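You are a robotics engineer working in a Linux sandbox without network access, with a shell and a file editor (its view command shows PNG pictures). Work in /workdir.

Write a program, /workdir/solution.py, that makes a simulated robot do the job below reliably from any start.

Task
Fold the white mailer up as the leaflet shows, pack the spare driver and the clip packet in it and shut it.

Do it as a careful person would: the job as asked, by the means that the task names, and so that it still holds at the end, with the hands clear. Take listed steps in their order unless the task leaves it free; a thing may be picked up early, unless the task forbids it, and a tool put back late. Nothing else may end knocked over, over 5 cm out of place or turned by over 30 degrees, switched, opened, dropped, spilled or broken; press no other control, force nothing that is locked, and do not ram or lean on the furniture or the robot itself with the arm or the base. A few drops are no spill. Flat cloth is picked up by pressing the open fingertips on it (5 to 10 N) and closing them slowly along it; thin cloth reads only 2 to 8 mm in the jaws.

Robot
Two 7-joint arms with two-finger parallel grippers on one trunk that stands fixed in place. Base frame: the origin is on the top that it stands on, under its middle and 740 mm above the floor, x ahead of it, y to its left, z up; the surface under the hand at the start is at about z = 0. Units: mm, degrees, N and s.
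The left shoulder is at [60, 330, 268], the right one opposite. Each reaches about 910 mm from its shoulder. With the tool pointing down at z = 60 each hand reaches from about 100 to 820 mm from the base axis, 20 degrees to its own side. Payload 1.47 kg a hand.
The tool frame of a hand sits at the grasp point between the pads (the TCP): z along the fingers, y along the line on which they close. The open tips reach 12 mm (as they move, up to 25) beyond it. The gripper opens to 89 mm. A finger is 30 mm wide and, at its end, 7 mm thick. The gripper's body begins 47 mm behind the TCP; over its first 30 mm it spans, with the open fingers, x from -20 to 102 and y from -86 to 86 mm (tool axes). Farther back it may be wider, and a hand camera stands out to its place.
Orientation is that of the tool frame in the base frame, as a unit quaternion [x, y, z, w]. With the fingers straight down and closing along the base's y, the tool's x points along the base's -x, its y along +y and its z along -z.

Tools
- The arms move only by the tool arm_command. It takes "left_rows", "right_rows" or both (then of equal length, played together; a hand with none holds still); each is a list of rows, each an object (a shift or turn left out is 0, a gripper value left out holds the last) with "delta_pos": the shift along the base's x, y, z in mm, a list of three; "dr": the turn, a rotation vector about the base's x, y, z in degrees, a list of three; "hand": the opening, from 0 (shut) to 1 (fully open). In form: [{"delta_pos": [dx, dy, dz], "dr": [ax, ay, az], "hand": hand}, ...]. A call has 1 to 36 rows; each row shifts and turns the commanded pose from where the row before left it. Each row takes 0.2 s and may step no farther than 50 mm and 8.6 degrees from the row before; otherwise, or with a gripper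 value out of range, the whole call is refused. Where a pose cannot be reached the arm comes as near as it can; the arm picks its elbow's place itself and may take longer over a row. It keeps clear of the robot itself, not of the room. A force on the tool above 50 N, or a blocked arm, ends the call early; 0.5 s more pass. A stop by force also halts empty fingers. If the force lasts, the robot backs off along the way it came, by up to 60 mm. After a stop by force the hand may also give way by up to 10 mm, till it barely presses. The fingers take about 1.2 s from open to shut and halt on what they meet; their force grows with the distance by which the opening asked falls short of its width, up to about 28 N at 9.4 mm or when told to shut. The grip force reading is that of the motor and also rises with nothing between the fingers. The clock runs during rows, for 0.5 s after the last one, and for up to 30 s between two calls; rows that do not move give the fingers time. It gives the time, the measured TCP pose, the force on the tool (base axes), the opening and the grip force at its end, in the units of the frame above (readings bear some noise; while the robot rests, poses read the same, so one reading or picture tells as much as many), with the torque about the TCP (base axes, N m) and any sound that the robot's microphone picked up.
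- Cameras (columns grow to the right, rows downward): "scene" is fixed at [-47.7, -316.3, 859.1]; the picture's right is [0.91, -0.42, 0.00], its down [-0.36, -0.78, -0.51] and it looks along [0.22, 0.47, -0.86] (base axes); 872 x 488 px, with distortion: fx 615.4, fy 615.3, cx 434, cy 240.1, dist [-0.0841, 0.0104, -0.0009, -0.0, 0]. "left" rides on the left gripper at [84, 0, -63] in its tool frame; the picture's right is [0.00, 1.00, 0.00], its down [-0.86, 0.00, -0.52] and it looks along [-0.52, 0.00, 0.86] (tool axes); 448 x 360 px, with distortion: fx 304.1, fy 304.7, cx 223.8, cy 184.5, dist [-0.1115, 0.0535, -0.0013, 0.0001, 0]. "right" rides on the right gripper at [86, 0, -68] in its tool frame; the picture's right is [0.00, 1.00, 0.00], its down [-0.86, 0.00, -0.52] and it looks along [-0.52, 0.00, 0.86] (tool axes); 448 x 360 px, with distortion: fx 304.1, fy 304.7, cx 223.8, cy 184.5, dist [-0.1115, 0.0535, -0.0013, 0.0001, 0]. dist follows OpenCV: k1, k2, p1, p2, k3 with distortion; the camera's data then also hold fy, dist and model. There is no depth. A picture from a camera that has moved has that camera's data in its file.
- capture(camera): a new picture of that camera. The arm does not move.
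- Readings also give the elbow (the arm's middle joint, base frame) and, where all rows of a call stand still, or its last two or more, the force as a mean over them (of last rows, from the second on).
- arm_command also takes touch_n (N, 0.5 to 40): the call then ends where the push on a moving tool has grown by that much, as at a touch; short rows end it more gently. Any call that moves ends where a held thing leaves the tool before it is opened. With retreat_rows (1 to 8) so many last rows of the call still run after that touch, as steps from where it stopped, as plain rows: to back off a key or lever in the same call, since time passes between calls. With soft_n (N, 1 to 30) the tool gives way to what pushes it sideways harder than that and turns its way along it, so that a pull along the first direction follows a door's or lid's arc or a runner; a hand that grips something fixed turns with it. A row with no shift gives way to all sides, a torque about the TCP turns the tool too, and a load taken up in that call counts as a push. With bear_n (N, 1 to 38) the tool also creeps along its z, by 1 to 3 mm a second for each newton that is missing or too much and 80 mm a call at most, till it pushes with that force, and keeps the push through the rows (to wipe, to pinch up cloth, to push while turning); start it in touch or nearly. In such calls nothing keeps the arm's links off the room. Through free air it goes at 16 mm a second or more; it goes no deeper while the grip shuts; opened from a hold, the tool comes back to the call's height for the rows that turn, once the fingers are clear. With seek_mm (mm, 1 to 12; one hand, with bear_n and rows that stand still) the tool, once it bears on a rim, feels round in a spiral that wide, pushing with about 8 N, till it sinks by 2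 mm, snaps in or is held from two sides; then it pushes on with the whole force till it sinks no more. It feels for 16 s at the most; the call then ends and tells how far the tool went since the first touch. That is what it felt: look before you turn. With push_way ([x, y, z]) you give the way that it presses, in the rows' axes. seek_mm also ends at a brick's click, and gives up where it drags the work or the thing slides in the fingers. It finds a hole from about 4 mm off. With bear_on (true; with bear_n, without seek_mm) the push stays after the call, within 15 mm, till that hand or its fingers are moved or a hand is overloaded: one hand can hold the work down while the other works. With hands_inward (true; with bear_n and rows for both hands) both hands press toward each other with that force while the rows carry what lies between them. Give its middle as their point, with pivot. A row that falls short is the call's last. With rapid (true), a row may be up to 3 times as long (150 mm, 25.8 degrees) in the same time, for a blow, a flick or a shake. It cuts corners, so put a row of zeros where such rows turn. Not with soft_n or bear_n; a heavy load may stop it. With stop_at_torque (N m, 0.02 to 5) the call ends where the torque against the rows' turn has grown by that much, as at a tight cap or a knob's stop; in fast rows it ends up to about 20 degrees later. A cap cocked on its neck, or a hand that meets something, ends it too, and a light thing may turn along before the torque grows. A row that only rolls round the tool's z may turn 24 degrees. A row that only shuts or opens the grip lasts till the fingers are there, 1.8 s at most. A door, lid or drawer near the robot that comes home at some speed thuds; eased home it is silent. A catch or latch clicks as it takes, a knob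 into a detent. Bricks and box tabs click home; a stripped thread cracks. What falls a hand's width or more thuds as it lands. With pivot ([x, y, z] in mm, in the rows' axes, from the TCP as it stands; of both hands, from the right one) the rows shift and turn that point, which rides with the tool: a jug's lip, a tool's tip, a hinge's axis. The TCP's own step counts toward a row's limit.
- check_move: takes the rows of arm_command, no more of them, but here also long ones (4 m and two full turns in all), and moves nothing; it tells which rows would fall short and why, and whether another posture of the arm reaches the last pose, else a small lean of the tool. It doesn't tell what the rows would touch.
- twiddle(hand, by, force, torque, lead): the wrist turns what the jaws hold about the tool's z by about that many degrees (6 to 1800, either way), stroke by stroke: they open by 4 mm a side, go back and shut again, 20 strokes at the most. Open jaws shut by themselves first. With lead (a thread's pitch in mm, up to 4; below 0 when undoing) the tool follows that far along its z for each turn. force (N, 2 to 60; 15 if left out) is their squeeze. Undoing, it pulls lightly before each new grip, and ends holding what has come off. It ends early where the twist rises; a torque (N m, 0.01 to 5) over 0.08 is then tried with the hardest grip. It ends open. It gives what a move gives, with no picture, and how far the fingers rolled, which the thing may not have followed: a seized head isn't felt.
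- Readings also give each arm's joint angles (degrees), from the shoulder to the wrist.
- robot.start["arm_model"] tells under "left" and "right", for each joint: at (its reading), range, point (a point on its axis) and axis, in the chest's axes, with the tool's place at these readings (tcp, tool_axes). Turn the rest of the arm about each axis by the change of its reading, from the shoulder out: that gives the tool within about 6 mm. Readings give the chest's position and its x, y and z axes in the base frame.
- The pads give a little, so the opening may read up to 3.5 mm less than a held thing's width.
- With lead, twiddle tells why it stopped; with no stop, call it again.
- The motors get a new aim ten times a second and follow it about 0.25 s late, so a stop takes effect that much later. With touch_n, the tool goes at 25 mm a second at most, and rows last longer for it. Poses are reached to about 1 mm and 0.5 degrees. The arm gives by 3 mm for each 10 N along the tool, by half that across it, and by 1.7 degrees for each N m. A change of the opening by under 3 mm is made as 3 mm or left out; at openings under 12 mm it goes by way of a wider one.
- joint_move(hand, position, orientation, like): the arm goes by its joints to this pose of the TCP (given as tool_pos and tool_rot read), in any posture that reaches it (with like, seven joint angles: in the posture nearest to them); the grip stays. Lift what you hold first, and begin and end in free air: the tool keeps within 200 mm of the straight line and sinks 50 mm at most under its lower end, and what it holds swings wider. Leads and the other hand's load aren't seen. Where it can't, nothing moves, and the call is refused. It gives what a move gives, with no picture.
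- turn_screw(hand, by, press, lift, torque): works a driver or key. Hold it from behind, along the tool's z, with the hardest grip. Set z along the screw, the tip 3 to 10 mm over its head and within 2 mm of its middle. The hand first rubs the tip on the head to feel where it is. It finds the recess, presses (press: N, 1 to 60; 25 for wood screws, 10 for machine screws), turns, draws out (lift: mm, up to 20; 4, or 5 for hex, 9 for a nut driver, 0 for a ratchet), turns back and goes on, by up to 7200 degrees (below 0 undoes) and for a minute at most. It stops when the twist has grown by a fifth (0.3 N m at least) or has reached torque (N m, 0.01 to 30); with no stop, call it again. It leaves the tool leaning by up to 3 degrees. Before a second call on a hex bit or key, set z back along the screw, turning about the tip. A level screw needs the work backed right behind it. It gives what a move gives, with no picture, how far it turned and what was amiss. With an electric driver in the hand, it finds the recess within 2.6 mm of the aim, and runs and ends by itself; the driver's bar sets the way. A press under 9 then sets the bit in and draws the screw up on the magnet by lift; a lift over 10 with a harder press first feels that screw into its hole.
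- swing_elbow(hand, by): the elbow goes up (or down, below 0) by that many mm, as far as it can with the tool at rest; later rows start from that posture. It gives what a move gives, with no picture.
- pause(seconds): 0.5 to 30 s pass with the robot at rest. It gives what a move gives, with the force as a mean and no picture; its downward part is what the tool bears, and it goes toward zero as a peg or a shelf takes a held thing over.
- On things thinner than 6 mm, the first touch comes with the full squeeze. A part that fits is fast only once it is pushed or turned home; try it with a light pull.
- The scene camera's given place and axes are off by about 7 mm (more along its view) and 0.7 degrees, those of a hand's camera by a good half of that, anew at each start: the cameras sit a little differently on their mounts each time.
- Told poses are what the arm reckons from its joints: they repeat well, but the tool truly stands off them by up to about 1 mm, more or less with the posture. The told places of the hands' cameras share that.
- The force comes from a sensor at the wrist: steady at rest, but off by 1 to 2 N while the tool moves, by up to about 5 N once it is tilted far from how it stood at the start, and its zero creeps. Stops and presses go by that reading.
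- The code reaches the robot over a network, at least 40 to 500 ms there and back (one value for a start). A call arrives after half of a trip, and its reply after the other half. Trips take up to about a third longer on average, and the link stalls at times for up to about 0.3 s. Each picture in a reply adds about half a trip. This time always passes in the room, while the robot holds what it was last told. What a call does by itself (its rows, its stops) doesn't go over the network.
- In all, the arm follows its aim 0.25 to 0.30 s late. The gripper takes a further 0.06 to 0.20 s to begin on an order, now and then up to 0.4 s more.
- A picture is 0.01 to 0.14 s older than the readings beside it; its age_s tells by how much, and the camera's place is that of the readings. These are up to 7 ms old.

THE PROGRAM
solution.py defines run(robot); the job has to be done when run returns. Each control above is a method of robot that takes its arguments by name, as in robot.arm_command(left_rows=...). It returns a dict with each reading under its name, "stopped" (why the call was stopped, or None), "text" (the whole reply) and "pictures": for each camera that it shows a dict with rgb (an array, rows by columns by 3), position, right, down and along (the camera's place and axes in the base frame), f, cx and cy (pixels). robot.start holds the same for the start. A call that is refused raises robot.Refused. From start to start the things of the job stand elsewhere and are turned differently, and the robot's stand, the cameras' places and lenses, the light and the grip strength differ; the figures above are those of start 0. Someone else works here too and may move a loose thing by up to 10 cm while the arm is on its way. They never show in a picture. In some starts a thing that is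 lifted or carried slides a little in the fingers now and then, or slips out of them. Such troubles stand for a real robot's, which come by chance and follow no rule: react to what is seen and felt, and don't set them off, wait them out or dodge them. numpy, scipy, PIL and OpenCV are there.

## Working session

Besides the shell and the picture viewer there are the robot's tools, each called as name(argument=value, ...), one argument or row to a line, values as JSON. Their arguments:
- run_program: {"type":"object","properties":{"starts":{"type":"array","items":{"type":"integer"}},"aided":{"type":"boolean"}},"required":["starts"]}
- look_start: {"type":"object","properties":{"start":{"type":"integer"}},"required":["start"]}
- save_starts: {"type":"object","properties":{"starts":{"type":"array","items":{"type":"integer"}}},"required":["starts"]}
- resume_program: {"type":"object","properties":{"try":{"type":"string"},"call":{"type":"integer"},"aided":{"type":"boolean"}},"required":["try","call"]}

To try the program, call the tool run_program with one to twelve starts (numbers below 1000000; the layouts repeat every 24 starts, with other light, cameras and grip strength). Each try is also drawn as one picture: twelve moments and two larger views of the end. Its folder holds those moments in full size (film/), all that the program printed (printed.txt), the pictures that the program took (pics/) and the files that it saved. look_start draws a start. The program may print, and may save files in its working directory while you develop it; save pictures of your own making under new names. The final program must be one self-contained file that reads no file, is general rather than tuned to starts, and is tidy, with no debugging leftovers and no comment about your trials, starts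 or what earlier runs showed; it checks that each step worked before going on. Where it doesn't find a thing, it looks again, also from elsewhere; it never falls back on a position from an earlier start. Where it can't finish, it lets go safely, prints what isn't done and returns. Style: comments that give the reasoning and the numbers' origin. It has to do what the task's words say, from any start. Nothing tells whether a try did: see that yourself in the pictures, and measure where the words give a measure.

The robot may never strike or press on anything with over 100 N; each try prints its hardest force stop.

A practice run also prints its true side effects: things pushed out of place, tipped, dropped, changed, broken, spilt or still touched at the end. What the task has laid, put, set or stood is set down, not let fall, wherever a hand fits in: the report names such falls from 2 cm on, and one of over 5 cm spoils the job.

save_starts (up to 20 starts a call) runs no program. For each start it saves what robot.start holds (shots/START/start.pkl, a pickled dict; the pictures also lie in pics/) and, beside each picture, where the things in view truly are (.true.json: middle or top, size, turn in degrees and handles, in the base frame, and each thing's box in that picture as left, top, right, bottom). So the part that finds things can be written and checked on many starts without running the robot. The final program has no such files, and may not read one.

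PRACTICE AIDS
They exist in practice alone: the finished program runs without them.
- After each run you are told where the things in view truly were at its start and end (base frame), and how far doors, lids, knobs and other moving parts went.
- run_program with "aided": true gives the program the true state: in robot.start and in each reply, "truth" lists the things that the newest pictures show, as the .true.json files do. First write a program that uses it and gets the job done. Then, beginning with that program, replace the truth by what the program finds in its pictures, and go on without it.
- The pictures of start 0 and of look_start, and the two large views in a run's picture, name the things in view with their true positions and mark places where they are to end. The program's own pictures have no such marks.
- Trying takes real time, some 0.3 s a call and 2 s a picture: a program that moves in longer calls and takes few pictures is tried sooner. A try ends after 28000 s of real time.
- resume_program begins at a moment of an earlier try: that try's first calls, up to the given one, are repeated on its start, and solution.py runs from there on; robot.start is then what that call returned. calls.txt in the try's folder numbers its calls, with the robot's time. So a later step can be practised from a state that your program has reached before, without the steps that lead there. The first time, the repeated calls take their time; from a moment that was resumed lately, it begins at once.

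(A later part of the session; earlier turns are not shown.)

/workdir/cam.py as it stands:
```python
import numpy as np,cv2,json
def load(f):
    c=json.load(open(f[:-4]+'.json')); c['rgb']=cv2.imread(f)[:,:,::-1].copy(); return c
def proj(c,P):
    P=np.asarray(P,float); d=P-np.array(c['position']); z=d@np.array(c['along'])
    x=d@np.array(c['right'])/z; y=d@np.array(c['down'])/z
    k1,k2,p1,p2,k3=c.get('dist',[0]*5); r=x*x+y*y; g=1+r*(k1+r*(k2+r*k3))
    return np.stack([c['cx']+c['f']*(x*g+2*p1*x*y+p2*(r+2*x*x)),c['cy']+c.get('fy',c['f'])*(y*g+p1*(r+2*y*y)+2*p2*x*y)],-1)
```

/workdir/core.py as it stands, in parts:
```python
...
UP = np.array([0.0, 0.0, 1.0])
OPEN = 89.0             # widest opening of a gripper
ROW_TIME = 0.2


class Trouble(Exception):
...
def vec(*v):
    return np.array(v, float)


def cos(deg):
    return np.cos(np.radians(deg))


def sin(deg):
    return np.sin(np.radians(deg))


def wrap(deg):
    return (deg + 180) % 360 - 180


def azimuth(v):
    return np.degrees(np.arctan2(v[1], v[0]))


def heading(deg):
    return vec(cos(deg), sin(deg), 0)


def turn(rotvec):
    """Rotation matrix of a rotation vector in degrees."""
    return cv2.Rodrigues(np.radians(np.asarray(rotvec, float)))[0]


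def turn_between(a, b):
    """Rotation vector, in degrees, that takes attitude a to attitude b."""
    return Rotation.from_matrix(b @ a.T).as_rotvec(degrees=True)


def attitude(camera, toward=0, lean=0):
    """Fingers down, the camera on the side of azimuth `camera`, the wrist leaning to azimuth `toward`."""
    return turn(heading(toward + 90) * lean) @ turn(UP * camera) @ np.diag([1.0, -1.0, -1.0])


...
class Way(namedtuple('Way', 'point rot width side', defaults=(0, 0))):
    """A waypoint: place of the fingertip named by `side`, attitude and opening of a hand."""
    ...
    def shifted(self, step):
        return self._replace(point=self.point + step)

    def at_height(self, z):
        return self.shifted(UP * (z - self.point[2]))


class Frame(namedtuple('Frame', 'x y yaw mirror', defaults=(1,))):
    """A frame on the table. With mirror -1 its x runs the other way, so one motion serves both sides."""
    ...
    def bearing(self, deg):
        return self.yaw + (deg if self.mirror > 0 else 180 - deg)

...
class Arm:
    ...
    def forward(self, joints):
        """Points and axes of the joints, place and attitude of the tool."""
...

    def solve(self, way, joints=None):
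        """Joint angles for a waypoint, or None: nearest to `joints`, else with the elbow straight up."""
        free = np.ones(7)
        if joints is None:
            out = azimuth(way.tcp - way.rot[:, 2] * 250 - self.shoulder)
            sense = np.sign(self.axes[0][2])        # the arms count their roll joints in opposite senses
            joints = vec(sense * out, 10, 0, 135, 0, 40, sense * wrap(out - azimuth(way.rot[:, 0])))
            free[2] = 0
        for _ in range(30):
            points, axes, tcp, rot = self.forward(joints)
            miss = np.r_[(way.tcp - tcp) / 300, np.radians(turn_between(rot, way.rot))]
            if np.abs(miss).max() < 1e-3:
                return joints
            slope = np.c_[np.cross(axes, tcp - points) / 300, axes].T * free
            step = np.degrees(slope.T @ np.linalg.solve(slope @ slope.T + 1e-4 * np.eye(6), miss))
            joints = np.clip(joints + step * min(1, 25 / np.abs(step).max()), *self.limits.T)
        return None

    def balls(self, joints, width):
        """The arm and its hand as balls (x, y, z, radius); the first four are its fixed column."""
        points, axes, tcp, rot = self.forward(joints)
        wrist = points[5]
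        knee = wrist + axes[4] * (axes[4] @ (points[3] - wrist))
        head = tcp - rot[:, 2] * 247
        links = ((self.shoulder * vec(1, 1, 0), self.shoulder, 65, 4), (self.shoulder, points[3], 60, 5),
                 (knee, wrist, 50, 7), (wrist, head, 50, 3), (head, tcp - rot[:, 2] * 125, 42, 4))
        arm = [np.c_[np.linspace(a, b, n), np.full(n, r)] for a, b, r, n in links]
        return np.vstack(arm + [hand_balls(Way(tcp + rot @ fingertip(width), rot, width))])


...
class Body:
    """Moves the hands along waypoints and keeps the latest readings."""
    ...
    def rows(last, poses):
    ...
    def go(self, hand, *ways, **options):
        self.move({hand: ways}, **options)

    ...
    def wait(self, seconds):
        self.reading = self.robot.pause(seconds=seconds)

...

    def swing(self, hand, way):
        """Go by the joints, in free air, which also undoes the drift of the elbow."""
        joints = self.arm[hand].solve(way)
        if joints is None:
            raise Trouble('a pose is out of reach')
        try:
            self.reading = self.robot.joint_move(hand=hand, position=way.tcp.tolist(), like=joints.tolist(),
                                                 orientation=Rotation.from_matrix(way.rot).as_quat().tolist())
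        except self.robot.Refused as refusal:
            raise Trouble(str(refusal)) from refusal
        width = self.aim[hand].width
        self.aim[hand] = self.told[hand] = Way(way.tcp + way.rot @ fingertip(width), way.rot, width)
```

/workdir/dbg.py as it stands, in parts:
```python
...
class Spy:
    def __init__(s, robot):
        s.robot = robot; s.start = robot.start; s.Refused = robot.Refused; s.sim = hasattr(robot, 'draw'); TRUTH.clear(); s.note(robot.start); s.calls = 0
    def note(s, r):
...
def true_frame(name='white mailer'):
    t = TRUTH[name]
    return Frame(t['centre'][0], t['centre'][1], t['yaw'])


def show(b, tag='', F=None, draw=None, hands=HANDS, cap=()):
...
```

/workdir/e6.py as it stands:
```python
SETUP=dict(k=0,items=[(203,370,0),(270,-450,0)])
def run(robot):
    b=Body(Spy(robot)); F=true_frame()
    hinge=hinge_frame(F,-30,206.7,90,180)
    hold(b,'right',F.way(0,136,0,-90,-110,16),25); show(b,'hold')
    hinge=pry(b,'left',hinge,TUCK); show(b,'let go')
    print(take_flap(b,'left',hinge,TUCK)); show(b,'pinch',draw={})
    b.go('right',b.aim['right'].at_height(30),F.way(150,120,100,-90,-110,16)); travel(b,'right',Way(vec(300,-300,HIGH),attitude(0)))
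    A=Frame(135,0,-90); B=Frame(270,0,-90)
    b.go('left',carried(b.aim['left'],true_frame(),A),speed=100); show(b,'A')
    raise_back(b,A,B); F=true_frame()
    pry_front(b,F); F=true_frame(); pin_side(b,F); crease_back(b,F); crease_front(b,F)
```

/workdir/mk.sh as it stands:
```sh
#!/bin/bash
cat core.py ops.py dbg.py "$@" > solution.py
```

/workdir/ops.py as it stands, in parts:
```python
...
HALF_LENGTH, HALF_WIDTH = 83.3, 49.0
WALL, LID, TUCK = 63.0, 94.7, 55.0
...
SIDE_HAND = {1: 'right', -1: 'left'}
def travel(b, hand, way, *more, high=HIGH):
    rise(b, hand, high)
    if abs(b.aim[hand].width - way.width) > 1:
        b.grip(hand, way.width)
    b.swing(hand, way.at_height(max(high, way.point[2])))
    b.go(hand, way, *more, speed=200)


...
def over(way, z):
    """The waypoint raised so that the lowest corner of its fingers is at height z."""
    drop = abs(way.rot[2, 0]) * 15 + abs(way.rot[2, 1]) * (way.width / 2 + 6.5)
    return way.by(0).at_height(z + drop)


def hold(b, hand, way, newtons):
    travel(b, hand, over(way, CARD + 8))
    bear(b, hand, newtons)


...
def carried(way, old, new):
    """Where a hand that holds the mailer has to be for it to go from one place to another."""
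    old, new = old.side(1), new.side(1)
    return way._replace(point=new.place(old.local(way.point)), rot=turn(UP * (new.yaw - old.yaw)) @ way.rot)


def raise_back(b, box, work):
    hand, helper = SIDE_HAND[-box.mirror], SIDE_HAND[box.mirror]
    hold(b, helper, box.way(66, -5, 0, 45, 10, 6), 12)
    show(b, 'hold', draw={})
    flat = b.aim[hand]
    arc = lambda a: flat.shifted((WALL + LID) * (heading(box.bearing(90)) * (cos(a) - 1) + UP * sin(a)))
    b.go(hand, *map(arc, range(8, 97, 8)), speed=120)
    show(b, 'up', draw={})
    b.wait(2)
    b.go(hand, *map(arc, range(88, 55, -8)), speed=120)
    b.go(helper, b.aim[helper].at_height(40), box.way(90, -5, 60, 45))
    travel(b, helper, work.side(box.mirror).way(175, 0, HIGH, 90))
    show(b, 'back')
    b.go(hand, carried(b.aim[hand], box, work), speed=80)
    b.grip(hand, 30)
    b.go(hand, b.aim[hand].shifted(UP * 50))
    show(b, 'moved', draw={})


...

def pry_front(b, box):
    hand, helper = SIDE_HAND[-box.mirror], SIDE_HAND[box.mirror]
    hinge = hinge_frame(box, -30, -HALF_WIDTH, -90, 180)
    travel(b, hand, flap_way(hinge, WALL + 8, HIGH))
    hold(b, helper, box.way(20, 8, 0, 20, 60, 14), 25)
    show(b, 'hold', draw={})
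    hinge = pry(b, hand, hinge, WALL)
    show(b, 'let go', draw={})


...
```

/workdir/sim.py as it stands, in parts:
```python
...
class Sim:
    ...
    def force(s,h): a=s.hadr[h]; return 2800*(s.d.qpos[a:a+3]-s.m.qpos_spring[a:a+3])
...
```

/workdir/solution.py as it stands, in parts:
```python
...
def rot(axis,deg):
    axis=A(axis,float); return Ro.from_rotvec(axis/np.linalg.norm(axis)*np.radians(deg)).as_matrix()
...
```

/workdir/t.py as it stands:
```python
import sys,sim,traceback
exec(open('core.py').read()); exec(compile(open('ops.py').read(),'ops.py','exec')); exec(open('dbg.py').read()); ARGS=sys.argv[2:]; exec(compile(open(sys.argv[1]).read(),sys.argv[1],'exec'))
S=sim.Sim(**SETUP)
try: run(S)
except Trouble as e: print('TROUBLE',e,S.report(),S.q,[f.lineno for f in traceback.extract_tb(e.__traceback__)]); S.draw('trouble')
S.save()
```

View /workdir/pics/s.png

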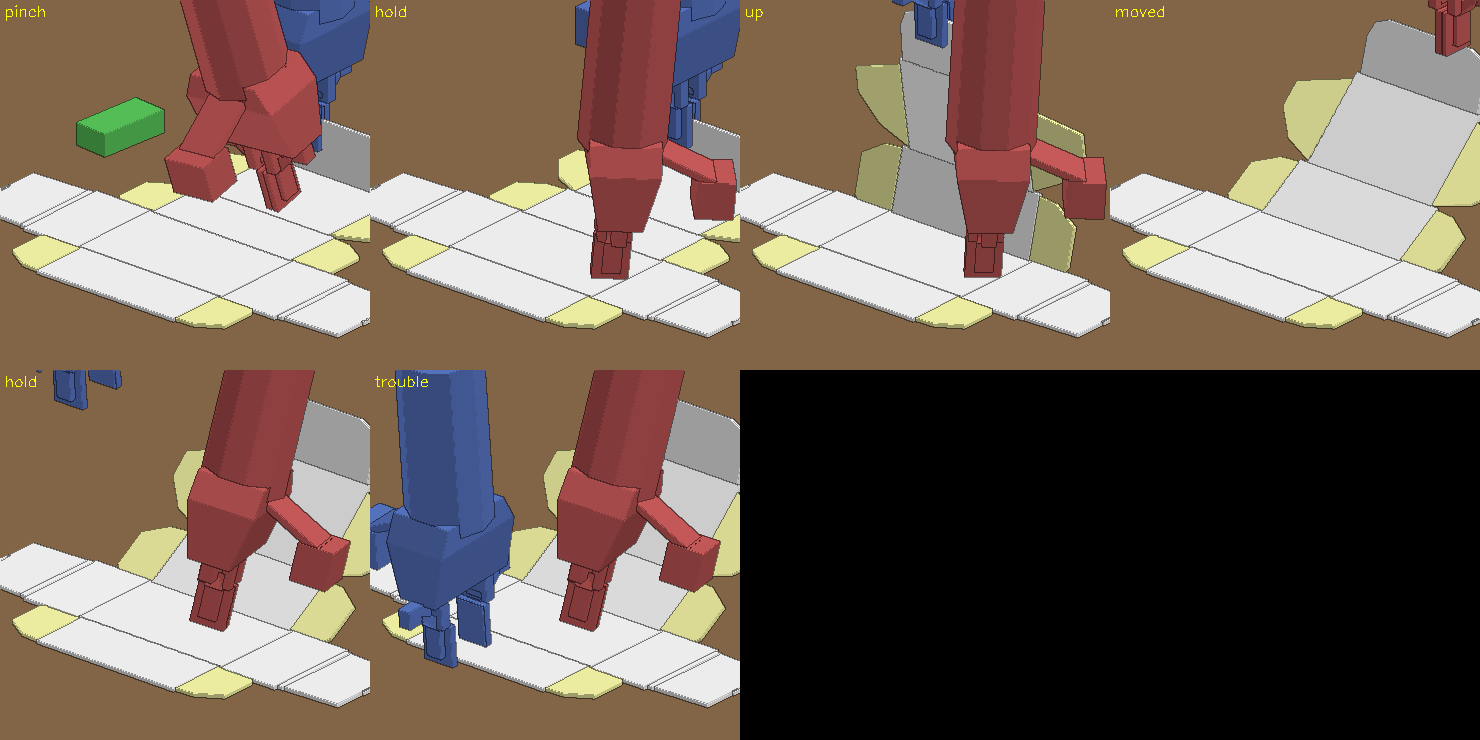

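```bash
cd /workdir && cat > e7.py <<'E'
def run(robot):
    b=Body(Spy(robot)); w=b.aim['left']=b.told['left']; p=w.point+w.rot[:,2]*26
    for a in (10,20,30,40):
        T=turn(vec(0,a,0)); b.go('left',Way(p+T@(w.point-p),T@w.rot,w.width)); show(b,a,hands=['left']); print(b.reading['left_torque'])
    # where the controller refuses near the pole
    last=b.told['left']
    for cam in (0,-90,180):
        for z in (0,100):
            o=[]
            for az in (0,45,90):
                ws=[Way(vec(260,100,250),attitude(0)),Way(vec(260,100,250),attitude(-min(abs(cam),90))),Way(heading(az)*170+vec(80,0,z),attitude(cam))]+[Way(heading(az)*r+UP*z,attitude(cam)) for r in range(190,50,-10)]
                t=robot.check_move(left_rows=[r or {'delta_pos':[0,0,0]} for r in b.rows(last,ws)])['text']
                o.append([190-10*(int(n)-4) for n in re.findall(r'row (\d+):',t)])
            print(cam,z,o)
    print(t)
E
./mk.sh e7.py
```

```text
(no output)
```

resume_program(
  try="019_start24",
  call=46,
  aided=true,
)

```text
start 24: the program crashed; ended at 83 s after 2 calls; force stops 0; side effects: spares box is still touched; spares box flap is still touched; picture: runs/020_start24/film.png
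truly, at the start (base frame, mm): white mailer middle [70.0, 152.0, 2.0], turned -85.0 degrees; spare driver middle [203.0, 370.0, 11.0], turned -82.0 degrees; clip packet middle [217.0, -117.0, 9.0], turned -59.0 degrees; leaflet middle [486.0, 128.0, 133.0], turned -81.0 degrees; white mailer tuck flap middle [304.0, 173.0, 2.0], turned to -0.0 degrees (shut 90.0, open 0.0); white mailer right lid wing middle [237.0, 72.0, 2.0], turned to 0.0 degrees (shut 90.0, open 0.0); white mailer lid middle [229.0, 167.0, 2.0], turned to -0.0 degrees (shut 90.0, open 0.0)
truly, at the end (base frame, mm): white mailer middle [39.0, 3.0, 25.0], turned -90.0 degrees; spare driver middle [203.0, 370.0, 11.0], turned -82.0 degrees; white mailer inside top [42.0, 3.0, 28.0], turned -90.0 degrees; white mailer tuck flap middle [213.0, 4.0, 174.0], turned to -15.4 degrees (shut 90.0, open 0.0); white mailer right lid wing middle [165.0, -90.0, 117.0], turned to -14.8 degrees (shut 90.0, open 0.0); white mailer lid middle [161.0, 4.0, 121.0], turned to 6.9 degrees (shut 90.0, open 0.0); white mailer left lid wing middle [160.0, 99.0, 121.0], turned to 0.2 degrees (shut 90.0, open 0.0); white mailer right back ear middle [107.0, -98.0, 62.0], turned to 0.2 degrees (shut 90.0, open 0.0); white mailer back wall middle [108.0, 4.0, 63.0], turned to 26.0 degrees (shut 90.0, open 0.0); white mailer left back ear middle [106.0, 105.0, 61.0], turned to 0.2 degrees (shut 90.0, open 0.0); white mailer right outer wall middle [39.0, -112.0, 25.0], turned to -0.6 degrees (shut 90.0, open 0.0); white mailer right wall top middle [40.0, -147.0, 25.0], turned to 0.0 degrees (shut 90.0, open 0.0); white mailer right inner wall middle [40.0, -180.0, 25.0], turned to 0.0 degrees (shut 90.0, open 0.0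); white mailer left outer wall middle [38.0, 118.0, 25.0], turned to -0.6 degrees (shut 90.0, open 0.0); white mailer left wall top middle [38.0, 153.0, 25.0], turned to 0.0 degrees (shut 90.0, open 0.0); leaflet middle [486.0, 128.0, 133.0], turned -81.0 degrees
truly, parts that move: white mailer tuck flap turns from 90 (shut) to 0 (open) degrees: -0 at the start, -15.4 to 88.8 on the way, -15.4 at the end; white mailer right lid wing turns from 90 (shut) to 0 (open) degrees: 0 at the start, -14.8 to 0.3 on the way, -14.8 at the end; white mailer lid turns from 90 (shut) to 0 (open) degrees: -0 at the start, -0 to 10.6 on the way, 6.9 at the end; white mailer left lid wing turns from 90 (shut) to 0 (open) degrees: 0 at the start, 0 to 0.2 on the way, 0.2 at the end; white mailer left back ear turns from 90 (shut) to 0 (open) degrees: 0 at the start, 0 to 0.2 on the way, 0.2 at the end; white mailer back wall turns from 90 (shut) to 0 (open) degrees: -0 at the start, -0.1 to 26 on the way, 26 at the end; white mailer right inner wall turns from 90 (shut) to 0 (open) degrees: -0 at the start, -0 to -0 on the way, 0 at the end; white mailer left outer wall turns from 90 (shut) to 0 (open) degrees: -0 at the start, -0.6 to 0.1 on the way, -0.6 at the end
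10 [#1 83s/125] box(39 3 -90 t18) bw=26 l=7 rlw=-15 tf=-15 L(-10 171 173)f(1.1 2.0 -3.4)w3
Traceback (most recent call last):
  File "solution.py", line 506, in run
    T=turn(vec(0,a,0)); b.go('left',Way(p+T@(w.point-p),T@w.rot,w.width)); show(b,a,hands=['left']); print(b.reading['left_torque'])
                                                                           ~~~~^^^^^^^^^^^^^^^^^^^^
  File "solution.py", line 499, in show
    print('      ', spy.robot.report())
                    ~~~~~~~~~~~~~~~~^^
Refused: no such method
```

```bash
cd /workdir && sed -i "s/hasattr(robot, 'draw')/type(robot).__name__ == 'Sim'/" dbg.py && ./mk.sh e7.py
```

```text
(no output)
```

resume_program(
  try="019_start24",
  call=46,
  aided=true,
)

```text
start 24: the program ran to its end; ended at 88 s after 22 calls; force stops 0; side effects: spares box is still touched; spares box flap is still touched; spares box leaflet is still touched; picture: runs/021_start24/film.png
truly, at the start (base frame, mm): white mailer middle [70.0, 152.0, 2.0], turned -85.0 degrees; spare driver middle [203.0, 370.0, 11.0], turned -82.0 degrees; clip packet middle [217.0, -117.0, 9.0], turned -59.0 degrees; leaflet middle [486.0, 128.0, 133.0], turned -81.0 degrees; white mailer tuck flap middle [304.0, 173.0, 2.0], turned to -0.0 degrees (shut 90.0, open 0.0); white mailer right lid wing middle [237.0, 72.0, 2.0], turned to 0.0 degrees (shut 90.0, open 0.0); white mailer lid middle [229.0, 167.0, 2.0], turned to -0.0 degrees (shut 90.0, open 0.0)
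truly, at the end (base frame, mm): white mailer middle [38.0, 3.0, 25.0], turned -90.0 degrees; spare driver middle [203.0, 370.0, 11.0], turned -82.0 degrees; white mailer inside top [41.0, 3.0, 28.0], turned -90.0 degrees; white mailer tuck flap middle [218.0, 4.0, 160.0], turned to -44.2 degrees (shut 90.0, open 0.0); white mailer right lid wing middle [164.0, -91.0, 117.0], turned to -14.8 degrees (shut 90.0, open 0.0); white mailer lid middle [160.0, 4.0, 121.0], turned to 5.2 degrees (shut 90.0, open 0.0); white mailer left lid wing middle [159.0, 98.0, 121.0], turned to 0.2 degrees (shut 90.0, open 0.0); white mailer right back ear middle [106.0, -98.0, 62.0], turned to 0.2 degrees (shut 90.0, open 0.0); white mailer back wall middle [107.0, 3.0, 63.0], turned to 26.9 degrees (shut 90.0, open 0.0); white mailer left back ear middle [106.0, 105.0, 62.0], turned to 0.2 degrees (shut 90.0, open 0.0); white mailer right outer wall middle [39.0, -112.0, 25.0], turned to -0.6 degrees (shut 90.0, open 0.0); white mailer right wall top middle [39.0, -147.0, 25.0], turned to 0.0 degrees (shut 90.0, open 0.0); white mailer right inner wall middle [39.0, -181.0, 24.0], turned to 0.0 degrees (shut 90.0, open 0.0); white mailer left outer wall middle [38.0, 118.0, 25.0], turned to -0.6 degrees (shut 90.0, open 0.0); white mailer left wall top middle [38.0, 153.0, 25.0], turned to 0.0 degrees (shut 90.0, open 0.0); leaflet middle [505.0, 130.0, 133.0], turned -78.0 degrees
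truly, parts that move: white mailer tuck flap turns from 90 (shut) to 0 (open) degrees: -0 at the start, -44.2 to -0 on the way, -44.2 at the end; white mailer right lid wing turns from 90 (shut) to 0 (open) degrees: 0 at the start, -14.8 to 0 on the way, -14.8 at the end; white mailer lid turns from 90 (shut) to 0 (open) degrees: -0 at the start, -0 to 7.5 on the way, 5.2 at the end; white mailer left lid wing turns from 90 (shut) to 0 (open) degrees: 0.2 at the start, 0.2 to 0.2 on the way, 0.2 at the end; white mailer right back ear turns from 90 (shut) to 0 (open) degrees: 0.2 at the start, 0.2 to 0.2 on the way, 0.2 at the end; white mailer back wall turns from 90 (shut) to 0 (open) degrees: 25.6 at the start, 25.6 to 26.9 on the way, 26.9 at the end; white mailer left back ear turns from 90 (shut) to 0 (open) degrees: 0.2 at the start, 0.2 to 0.2 on the way, 0.2 at the end; white mailer right outer wall turns from 90 (shut) to 0 (open) degrees: -0.6 at the start, -0.6 to -0.6 on the way, -0.6 at the end
10 [#1 83s/4] box(39 3 -90 t18) bw=26 l=7 rlw=-15 tf=-15 L(-10 171 173)f(0.5 2.6 -2.5)w3
[0.04, 0.18, -0.08]
20 [#2 84s/7] box(39 3 -90 t18) bw=26 l=7 rlw=-15 tf=-25 L(-9 174 169)f(-0.6 2.4 -2.7)w3
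[0.14, 0.15, -0.13]
30 [#3 85s/9] box(39 3 -90 t18) bw=26 l=6 rlw=-15 tf=-34 L(-10 176 165)f(-0.4 2.4 -3.0)w4
[0.11, 0.16, -0.12]
   ! the left wrist leant on something, up to 6 N
40 [#4 86s/12] box(38 3 -90 t18) bw=27 l=5 rlw=-15 tf=-44 L(-9 177 160)f(-0.9 3.0 -3.9)w3
[0.04, 0.29, -0.04]
0 0 [[60], [70], [200]]
0 100 [[], [], [60]]
-90 0 [[80], [70], [200]]
-90 100 [[], [], [110]]
180 0 [[120], [70], [200]]
180 100 [[90], [], [60]]
left hand would fall short: row 17 (row 17: the arm would meet the robot's body; short by 10.0 mm and 0.0 degrees; no clear posture reaches the last pose from here; it does with the tool turned by [-15.0, 0.0, 0.0] degrees about the base axes)
```

```bash
cd /workdir
python3 - <<'E'
s=open('core.py').read()
a=s.index("    def solve(self"); e=s.index("    def balls(")
s=s[:a]+'''    def solve(self, way, joints):
        """The joint angles nearest to `joints` that reach a waypoint, or None."""
        for _ in range(25):
            points, axes, tcp, rot = self.forward(joints)
            miss = np.r_[(way.tcp - tcp) / LEVER, np.radians(turn_between(rot, way.rot))]
            if np.abs(miss).max() < 2e-3:
                return joints
            slope = np.c_[np.cross(axes, tcp - points) / LEVER, axes]
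            step = np.degrees(slope @ np.linalg.solve(slope.T @ slope + 1e-4 * np.eye(6), miss))
            joints = np.clip(joints + step * min(1, 25 / np.abs(step).max()), *self.limits.T)
        return None

    def ease(self, joints):
        """1 for a posture well clear of joint limits and singularities, falling to 0 at them."""
        points, axes, tcp, _ = self.forward(joints)
        weakest = np.linalg.svd(np.c_[np.cross(axes, tcp - points) / LEVER, axes])[1][-1]
        return min(1, weakest / 0.22, np.abs(joints[:, None] - self.limits).min() / 14)

    def postures(self, ways):
        """Ease and joint angles along waypoints, with the elbow up or, if that goes better, swung aside."""
        out = azimuth(ways[0].tcp - ways[0].rot[:, 2] * 250 - self.shoulder)
        roll = np.clip(wrap(out - azimuth(ways[0].rot[:, 0])), -160, 160)
        sense = np.sign(self.axes[0][2]) ** np.arange(1, 8)     # the arms count their roll joints oppositely
        best = 0, None
        for aside, tilt in ((0, -20), (60, -45), (-60, -45)):
            joints, path = sense * vec(out + aside, tilt, -aside, 130, 0, 70, roll), []
            for way in ways:
                joints = self.solve(way, joints)
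                if joints is None:
                    break
                path.append(joints)
            else:
                ease = min(map(self.ease, path)) * (0.9 if aside else 1)
                best = max(best, (ease, path), key=lambda option: option[0])
            if best[0] > 0.85:
                break
        return best

'''+s[e:]
s=s.replace("ROW_TIME = 0.2\n","ROW_TIME = 0.2\nLEVER = 300.0           # mm that weigh as much as one radian when a posture is solved\n")
s=s.replace("def swing(self, hand, way):","def swing(self, hand, way, *later):").replace("""        joints = self.arm[hand].solve(way)
        if joints is None:""","""        path = self.arm[hand].postures([way, *later])[1]
        if path is None:""").replace("like=joints.tolist()","like=path[0].tolist()")
open('core.py','w').write(s)
s=open('ops.py').read()
s=s.replace("""    b.swing(hand, way.at_height(max(high, way.point[2])))
    b.go(hand, way, *more, speed=200)""","""    above = way.at_height(max(high, way.point[2]))
    b.swing(hand, above, way.at_height((above.point[2] + way.point[2]) / 2), way, *more)
    b.go(hand, way, speed=200)""")
s=s.replace("box.way(66, -5, 0, 45, 10, 6)","box.way(66, -12, 0, 0, 20, 5)").replace("range(8, 97, 8)","range(8, 89, 8)").replace("range(88, 55, -8)","range(80, 55, -8)").replace("box.way(90, -5, 60, 45)","box.way(90, -12, 60, 0)")
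s+='''

def pin_base(b, box, newtons=14):
    hold(b, SIDE_HAND[-box.mirror], box.way(-125, -5, 0, -90), newtons)


def fold_ears(b, box):
    hand = SIDE_HAND[box.mirror]
    slant = lambda x, y: over(box.way(x, y, 0, 0, 0, 27), 5)
    path = [slant(112, 70), slant(114, 36), slant(108, 16), slant(92, 14)]
    travel(b, hand, slant(150, 70), *path)
    b.go(hand, path[0]); show(b, 'behind ear', draw=dict(az=20))
    b.go(hand, *path[1:], speed=50)
    show(b, 'back ear', draw=dict(az=-60))
    b.go(hand, slant(150, 5))
    at = lambda x, y, lean=0: over(box.way(x, y, 0, -90, -90, lean), 5)
    front = [at(112, -80), at(116, -30), at(108, -10), at(80, -6), at(60, -12), at(47, -19)]
    back = [at(125, 0, 10), at(110, 8, 10), at(80, 6, 10), at(60, 12, 10), at(47, 19, 10)]
    travel(b, hand, *front, *back)
    b.go(hand, *front, speed=50); b.wait(4)
    show(b, 'front ear', draw={})
    b.go(hand, *front[:1:-1], back[0])
    show(b, 'between')
    b.go(hand, *back, speed=50); b.wait(4)
    show(b, 'back ear', draw={})
    b.go(hand, *back[::-1], at(140, -20))
    show(b, 'ears', draw={})
'''
open('ops.py','w').write(s)
s=open('e6.py').read()
s=s.replace("A=Frame(135,0,-90); B=Frame(270,0,-90)","A=Frame(150,10,-100); B=Frame(285,-10,-105)")
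open('e6.py','w').write(s)
E
time python3 t.py e6.py
```

```text
hold [#5 6s/1] box(70 152 -85) R(-0 136 7)f(-0.3 0.9 23.1)w0
       R.finger~l:23
pried -2.3 [#15 16s/4] box(69 151 -85) tf=63 L(-31 211 51)f(-1.1 8.0 12.6)w41 R(-1 136 7)f(-0.1 -1.6 23.0)w0
       L.finger~t:6 L.pad~tf:15 R.finger~l:24 !arms=9
let go [#16 17s/4] box(69 151 -85) tf=30 L(-31 243 35)f(0.0 -0.0 0.0)w40 R(-1 136 7)f(-0.1 -1.5 23.1)w0
       L.pad~tf:14 R.finger~l:23
True
pinch [#18 20s/5] box(69 151 -85) tf=90 L(-31 206 29)f(0.1 2.6 0.3)w3 R(-1 136 7)f(-0.1 -1.4 23.1)w0
       L.pad~tf:57 R.finger~l:23 !arms=-2
A [#23 28s/8] box(151 12 -100) tf=90 L(-28 207 32)f(-0.0 -0.4 8.8)w2
       L.pad~tf:62 R.finger~l:19 !arms=-10
hold [#27 32s/9] box(151 11 -100) tf=90 L(-29 207 32)f(0.2 0.9 10.5)w3 R(67 -13 4)f(-0.5 0.0 11.5)w0
       L.pad~tf:61 R.finger~b:12 R.pad~b:4
up [#28 34s/11] box(143 12 -100) bw=84 tf=5 L(-29 63 191)f(0.3 2.0 12.9)w3 R(66 -5 4)f(-1.3 0.1 11.5)w0
       L.pad~tf:61 R.finger~b:21
back [#34 42s/13] box(141 13 -100) bw=51 tf=38 L(-28 147 159)f(0.1 0.1 -0.1)w3
       L.pad~tf:61 R.finger~b:20
moved [#37 46s/13] box(273 -6 -105) bw=34 tf=39 L(-29 150 209)f(0.0 0.0 -0.0)w30
       L.pad~tf:60
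hold [#45 53s/14] box(273 -6 -105) bw=33 tf=39 R(20 8 6)f(-1.2 0.3 22.7)w0
       R.finger~b:23
pried -3.9 [#55 64s/16] box(275 -7 -106) bw=33 fw=63 tf=39 L(-30 -57 59)f(-1.3 -7.8 12.5)w41 R(20 7 6)f(-0.0 2.3 22.7)w0
       L.finger~t:6 L.pad~fw:15 R.finger~b:23
let go [#56 66s/16] box(275 -7 -106) bw=33 fw=30 tf=39 L(-29 -93 40)f(-0.0 0.0 0.0)w40 R(20 7 6)f(-0.0 2.2 22.7)w0
       L.pad~fw:13 R.finger~b:23
behind [#65 76s/17] box(275 -7 -106) bw=33 fw=30 tf=39 L(0 175 115)f(0.0 -0.0 0.0)w0 R(175 0 3)f(0.0 0.0 11.6)w0
       R.finger~b:9 R.finger~riw:12 !right limit=5
pressed [#67 85s/19] box(275 -7 -106) bw=33 fw=30 tf=39 L(0 -70 37)f(0.0 0.0 0.0)w0 R(175 0 3)f(0.0 0.0 11.6)w0
       R.finger~riw:12 !right limit=5
released [#68 90s/20] box(275 -7 -106) bw=33 fw=30 tf=39 L(-0 -75 172)f(-0.0 0.0 0.0)w0 R(175 0 3)f(0.0 0.0 11.6)w0
       R.finger~riw:12 !right limit=5
nudged [#69 93s/21] box(275 -7 -106) bw=33 fw=30 tf=39 L(-0 -60 180)f(-0.0 0.0 0.0)w0 R(175 0 3)f(0.0 0.0 11.6)w0
       R.finger~riw:12 !right limit=5
pressed [#73 105s/26] box(281 -8 -107) bw=33 fw=138 lfe=-20 rfe=-20 tf=39 L(-29 -28 25)f(-0.2 -15.0 31.7)w0 R(176 -3 3)f(-0.4 1.2 11.7)w0
       L.finger~fw:36 L.rib~fw:4 R.finger~riw:12 b~lfe:234 b~rfe:235 lfe~low:17 rfe~row:17 !right limit=5
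released [#74 107s/27] box(283 -9 -108) bw=33 fw=82 lfe=-17 rfe=-17 tf=39 L(-29 -21 52)f(-0.0 0.0 0.0)w0 R(175 -2 3)f(-0.3 1.3 11.7)w0
       L.finger~fw:34 L.rib~fw:1.2 R.finger~riw:12 b~lfe:206 b~rfe:206 lfe~low:1.3 rfe~row:1.3 !right limit=5
nudged [#75 109s/27] box(283 -9 -108) bw=33 fw=79 lfe=-17 rfe=-17 tf=39 L(-28 -39 80)f(-0.0 0.0 -0.0)w0 R(175 -2 3)f(-0.2 1.2 11.7)w0
       L.rib~fw:0.2 R.finger~riw:12 !right limit=5
real	0m28.671s
user	0m28.458s
sys	0m0.175s
```

```bash
cd /workdir && python3 - <<'E'
s=open('ops.py').read()
a=s.index("    b.go(helper, b.aim[helper].at_height(40)"); e=s.index("def pry_front")
s=s[:a]+'''    b.go(helper, b.aim[helper].at_height(30), box.way(165, -12, 30, 0))
    show(b, 'back')
    b.go(hand, carried(b.aim[hand], box, work), speed=80)
    show(b, 'moved', draw={})
    return carried(flat, box, work)


def pin_side(b, box):
    hold(b, SIDE_HAND[box.mirror], box.way(180, 0, 0, 90, 90, 10), 12)


def crease_back(b, box, flat):
    hand = SIDE_HAND[-box.mirror]
    arc = lambda a: flat.shifted((WALL + LID) * (heading(box.bearing(90)) * (cos(a) - 1) + UP * sin(a)))
    b.go(hand, *map(arc, range(64, 89, 8)), speed=120)
    at = lambda y, z, width=84: box.way(-30, y, z, 180, 0, 0, width, pad=90)
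    b.go(hand, at(58, 185, 30), at(58, 170), at(55, 145))
    show(b, 'behind', draw={})
    sweep = [at(HALF_WIDTH + 142 * cos(a), 3 + 142 * sin(a)) for a in range(90, 161, 10)]
    b.go(hand, *sweep[:3], speed=100)
    for i in range(3,len(sweep)):
        b.go(hand, sweep[i]); show(b, 90+10*i, cap=['scene'] if i==5 else [])
        if np.linalg.norm(b.force(hand))>6: break
    b.wait(5)
    show(b, 'pressed', draw={}, cap=['scene'])
    b.go(hand, *sweep[i::-1], at(65, 235))
    b.go(hand, at(-75, 235, 0), at(-75, 172, 0))
    show(b, 'released', draw={}, cap=['scene'])
    b.go(hand, at(60, 175, 0), at(-60, 180, 0), speed=80)
    show(b, 'nudged', draw={}, cap=['scene'])


'''+s[e:]
open('ops.py','w').write(s)
s=open('e6.py').read()
a=s.index("    raise_back")
s=s[:a]+'''    flat=raise_back(b,true_frame(),B); F=true_frame()
    pin_side(b,B); crease_back(b,B,flat)
'''
s=s.replace("F=true_frame()\n    hinge","F=true_frame()\n    hinge").replace("B=Frame(285,-10,-105)","B=Frame(285,10,-100)")
open('e6.py','w').write(s)
E
python3 t.py e6.py | tail -24; ./mk.sh e6.py
```

```text
hold [#5 6s/1] box(70 152 -85) R(-0 136 7)f(-0.3 0.9 23.1)w0
       R.finger~l:23
pried -2.3 [#15 16s/4] box(69 151 -85) tf=63 L(-31 211 51)f(-1.1 8.0 12.6)w41 R(-1 136 7)f(-0.1 -1.6 23.0)w0
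       L.finger~t:6 L.pad~tf:15 R.finger~l:24 !arms=9
let go [#16 17s/4] box(69 151 -85) tf=30 L(-31 243 35)f(0.0 -0.0 0.0)w40 R(-1 136 7)f(-0.1 -1.5 23.1)w0
       L.pad~tf:14 R.finger~l:23
True
pinch [#18 20s/5] box(69 151 -85) tf=90 L(-31 206 29)f(0.1 2.6 0.3)w3 R(-1 136 7)f(-0.1 -1.4 23.1)w0
       L.pad~tf:57 R.finger~l:23 !arms=-2
A [#23 28s/8] box(151 12 -100) tf=90 L(-28 207 32)f(-0.0 -0.4 8.8)w2
       L.pad~tf:62 R.finger~l:19 !arms=-10
hold [#27 32s/9] box(151 11 -100) tf=90 L(-29 207 32)f(-0.0 0.7 10.6)w3 R(65 -12 4)f(-0.5 -0.1 11.5)w0
       L.pad~tf:61 R.finger~b:12
up [#28 34s/11] box(146 11 -100) bw=85 l=2 tf=4 L(-29 60 191)f(1.1 1.7 12.9)w3 R(64 -7 4)f(-1.1 0.0 11.5)w0
       L.pad~tf:62 R.finger~b:20
   ! right out of reach
TROUBLE a pose is out of reach L.pad~tf:61 R.finger~b:20 R.pad~b:1.5 !right limit=3 {'left': array([ 36.2, -12.6,  16.8, 137.5,   4.4,  54.7, 130.1]), 'right': array([ 46.2, -41.5,  43.8, 178.2,  43.9,  42. , 146.9])} [4, 11, 103, 289, 247, 273]
```

resume_program(
  try="013_start24",
  call=10,
  aided=true,
)

```text
start 24: the program crashed; ended at 55 s after 21 calls; force stops 0; side effects: spares box lid is still touched; spares box flap is still touched; picture: runs/022_start24/film.png
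truly, at the start (base frame, mm): white mailer middle [70.0, 152.0, 2.0], turned -85.0 degrees; spare driver middle [203.0, 370.0, 11.0], turned -82.0 degrees; clip packet middle [217.0, -117.0, 9.0], turned -59.0 degrees; leaflet middle [486.0, 128.0, 133.0], turned -81.0 degrees; white mailer tuck flap middle [304.0, 173.0, 2.0], turned to -0.0 degrees (shut 90.0, open 0.0); white mailer right lid wing middle [237.0, 72.0, 2.0], turned to 0.0 degrees (shut 90.0, open 0.0); white mailer lid middle [229.0, 167.0, 2.0], turned to -0.0 degrees (shut 90.0, open 0.0)
truly, at the end (base frame, mm): white mailer middle [68.0, 154.0, 2.0], turned -85.0 degrees; spare driver middle [203.0, 370.0, 11.0], turned -82.0 degrees; white mailer tuck flap middle [275.0, 172.0, 29.0], turned to 88.2 degrees (shut 90.0, open 0.0); white mailer lid middle [227.0, 168.0, 2.0], turned to -0.0 degrees (shut 90.0, open 0.0); white mailer back wall middle [149.0, 161.0, 2.0], turned to -0.0 degrees (shut 90.0, open 0.0); white mailer left lid wing middle [218.0, 262.0, 2.0], turned to 0.4 degrees (shut 90.0, open 0.0); white mailer right lid wing middle [235.0, 73.0, 2.0], turned to 0.3 degrees (shut 90.0, open 0.0); white mailer right back ear middle [156.0, 60.0, 2.0], turned to 0.5 degrees (shut 90.0, open 0.0); white mailer left back ear middle [138.0, 262.0, 2.0], turned to 0.5 degrees (shut 90.0, open 0.0); white mailer right outer wall middle [79.0, 39.0, 2.0], turned to 0.1 degrees (shut 90.0, open 0.0); white mailer left outer wall middle [58.0, 268.0, 2.0], turned to 0.1 degrees (shut 90.0, open 0.0); white mailer right wall top middle [82.0, 4.0, 2.0], turned to 0.0 degrees (shut 90.0, open 0.0); white mailer front wall middle [-12.0, 146.0, 2.0], turned to 0.0 degrees (shut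 90.0, open 0.0); leaflet middle [486.0, 128.0, 133.0], turned -81.0 degrees; white mailer right inner wall middle [85.0, -29.0, 2.0], turned to 0.0 degrees (shut 90.0, open 0.0); white mailer right front ear middle [-1.0, 46.0, 2.0], turned to 0.0 degrees (shut 90.0, open 0.0)
truly, parts that move: white mailer tuck flap turns from 90 (shut) to 0 (open) degrees: -0 at the start, -0 to 88.2 on the way, 88.2 at the end; white mailer right lid wing turns from 90 (shut) to 0 (open) degrees: 0 at the start, 0 to 0.3 on the way, 0.3 at the end; white mailer lid turns from 90 (shut) to 0 (open) degrees: -0 at the start, -0 to 0.1 on the way, -0 at the end; white mailer left lid wing turns from 90 (shut) to 0 (open) degrees: 0 at the start, 0 to 0.4 on the way, 0.4 at the end; white mailer left back ear turns from 90 (shut) to 0 (open) degrees: 0 at the start, 0 to 0.5 on the way, 0.5 at the end; white mailer back wall turns from 90 (shut) to 0 (open) degrees: -0 at the start, -0.1 to -0 on the way, -0 at the end; white mailer right inner wall turns from 90 (shut) to 0 (open) degrees: -0 at the start, -0 to -0 on the way, 0 at the end; white mailer left outer wall turns from 90 (shut) to 0 (open) degrees: -0 at the start, -0 to 0.1 on the way, 0.1 at the end
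hold [#7 35s/15] box(70 153 -85) R(0 136 6)f(4.4 -1.8 21.1)w0
pried -0.4 [#17 49s/48] box(62 155 -85) tf=49 L(-26 223 46)f(-4.5 16.4 -6.5)w39 R(0 138 7)f(3.7 -10.7 20.1)w0
let go [#18 50s/52] box(62 155 -85) tf=21 L(-27 252 35)f(0.2 0.2 -0.1)w40 R(0 138 6)f(0.6 -7.4 19.0)w0
True
pinch [#20 54s/61] box(65 156 -85) tf=86 L(-25 209 30)f(1.3 -4.9 7.1)w4 R(0 137 6)f(-0.2 -5.2 18.7)w0
   ! right hand out of reach, approached as far as the arm can: row 1 (row 1: the arm would meet the other arm; short by 8.0 mm and 0.0 degrees)
Traceback (most recent call last):
  File "solution.py", line 563, in run
    b.go('right',b.aim['right'].at_height(30),F.way(150,120,100,-90,-110,16)); travel(b,'right',Way(vec(300,-300,HIGH),attitude(0)))
    ~~~~^^^^^^^^^^^^^^^^^^^^^^^^^^^^^^^^^^^^^^^^^^^^^^^^^^^^^^^^^^^^^^^^^^^^^
  File "solution.py", line 289, in go
    self.move({hand: ways}, **options)
    ~~~~~~~~~^^^^^^^^^^^^^^^^^^^^^^^^^
  File "solution.py", line 247, in move
    self.play({h: p[1:] for h, p in poses.items()}, options)
    ~~~~~~~~~^^^^^^^^^^^^^^^^^^^^^^^^^^^^^^^^^^^^^^^^^^^^^^^
  File "solution.py", line 273, in play
    raise Trouble(self.reading['stopped'] or 'a pose is out of reach')
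<run_path>.Trouble: a pose is out of reach
```

```bash
cd /workdir && ls runs/022_start24/film/ && python3 -c "
import cv2,glob,numpy as np
f=sorted(glob.glob('runs/022_start24/film/*.png'))
ims=[cv2.imread(x) for x in f]; print([i.shape for i in ims])
cv2.imwrite('pics/m.png',np.hstack([cv2.resize(ims[i][0:330,340:720],None,fx=2,fy=2,interpolation=cv2.INTER_CUBIC) for i in (8,9)]))"
```

```text
00_25s.png
01_30s.png
02_30s.png
03_37s.png
04_37s.png
05_42s.png
06_42s.png
07_49s.png
08_49s.png
09_55s.png
10_55s.png
11_55s.png
[(400, 640, 3), (400, 640, 3), (400, 640, 3), (400, 640, 3), (400, 640, 3), (400, 640, 3), (400, 640, 3), (400, 640, 3), (400, 640, 3), (400, 640, 3), (400, 640, 3), (400, 640, 3)]
```

View /workdir/pics/m.png

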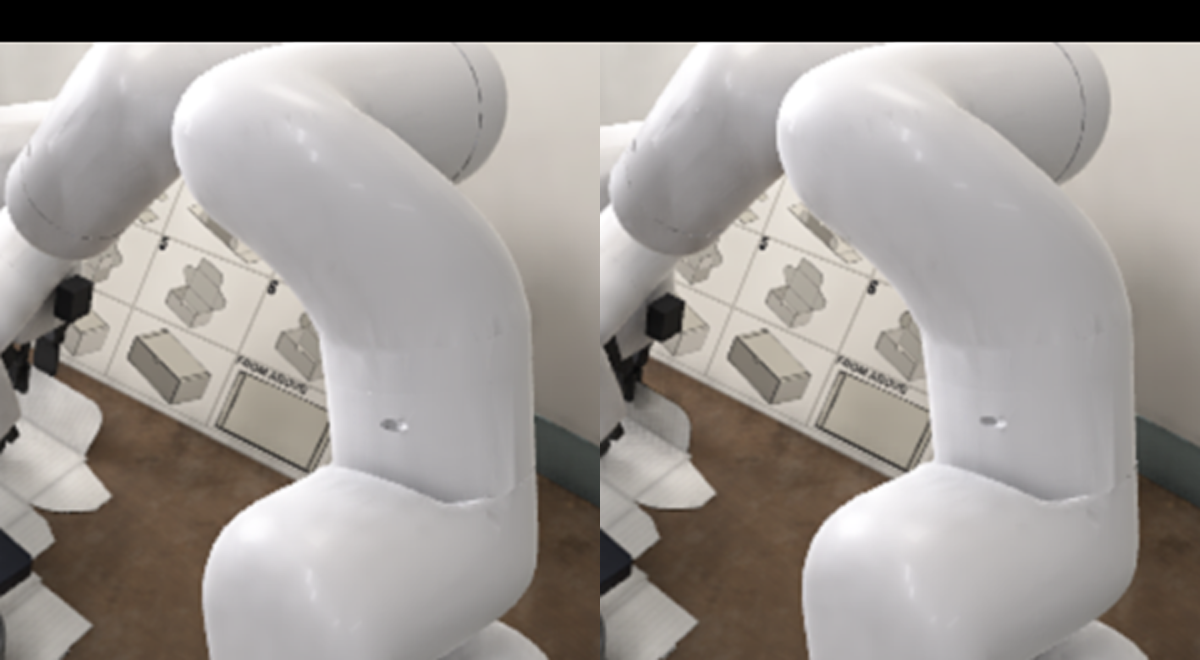

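```bash
cd /workdir && python3 -c "
import cv2,glob,numpy as np
f=sorted(glob.glob('runs/022_start24/film/*.png'))
ims=[cv2.imread(x) for x in f]
a=np.hstack([cv2.resize(ims[i][100:300,250:420],None,fx=3,fy=3,interpolation=cv2.INTER_CUBIC) for i in (6,8,9)])
r=cv2.imread('pics/r.png'); r=cv2.resize(r,None,fx=a.shape[1]/r.shape[1],fy=a.shape[1]/r.shape[1])
cv2.imwrite('pics/m.png',np.vstack([a,r[:,:a.shape[1]]]))"; cat old/rect.py | head -30
```

```text
from cam import *
S=4;out=[]
for f,z,(x0,x1) in [('008',135+10,(-70,70)),('011',135+10,(0,90)),('015',135,(-50,110))]:
    c=load(f'runs/015_start16/pics/{f}_left.png')
    X,Y=np.meshgrid(np.arange(x0,x1,1/S),np.arange(-10,190,1/S))
    uv=proj(c,np.stack([X+300.6,41-Y,0*X+z],-1)).astype(np.float32)
    im=cv2.remap(c['rgb'][:,:,::-1],uv[...,0],uv[...,1],cv2.INTER_CUBIC); im=(255*(im/255.)**.55).astype(np.uint8)
    o=im.copy()
    for x in range(x0,x1,10): cv2.line(o,((x-x0)*S,0),((x-x0)*S,2000),(255,0,0)); cv2.putText(im,str(x),((x-x0)*S,12),0,.4,(0,0,255))
    for y in range(-10,190,10): cv2.line(o,(0,(y+10)*S),(2000,(y+10)*S),(255,0,0)); cv2.putText(im,str(y),(0,(y+10)*S),0,.4,(0,0,255))
    out.append(cv2.addWeighted(im,.8,o,.2,0))
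cv2.imwrite('pics/r.png',np.hstack(out))
```

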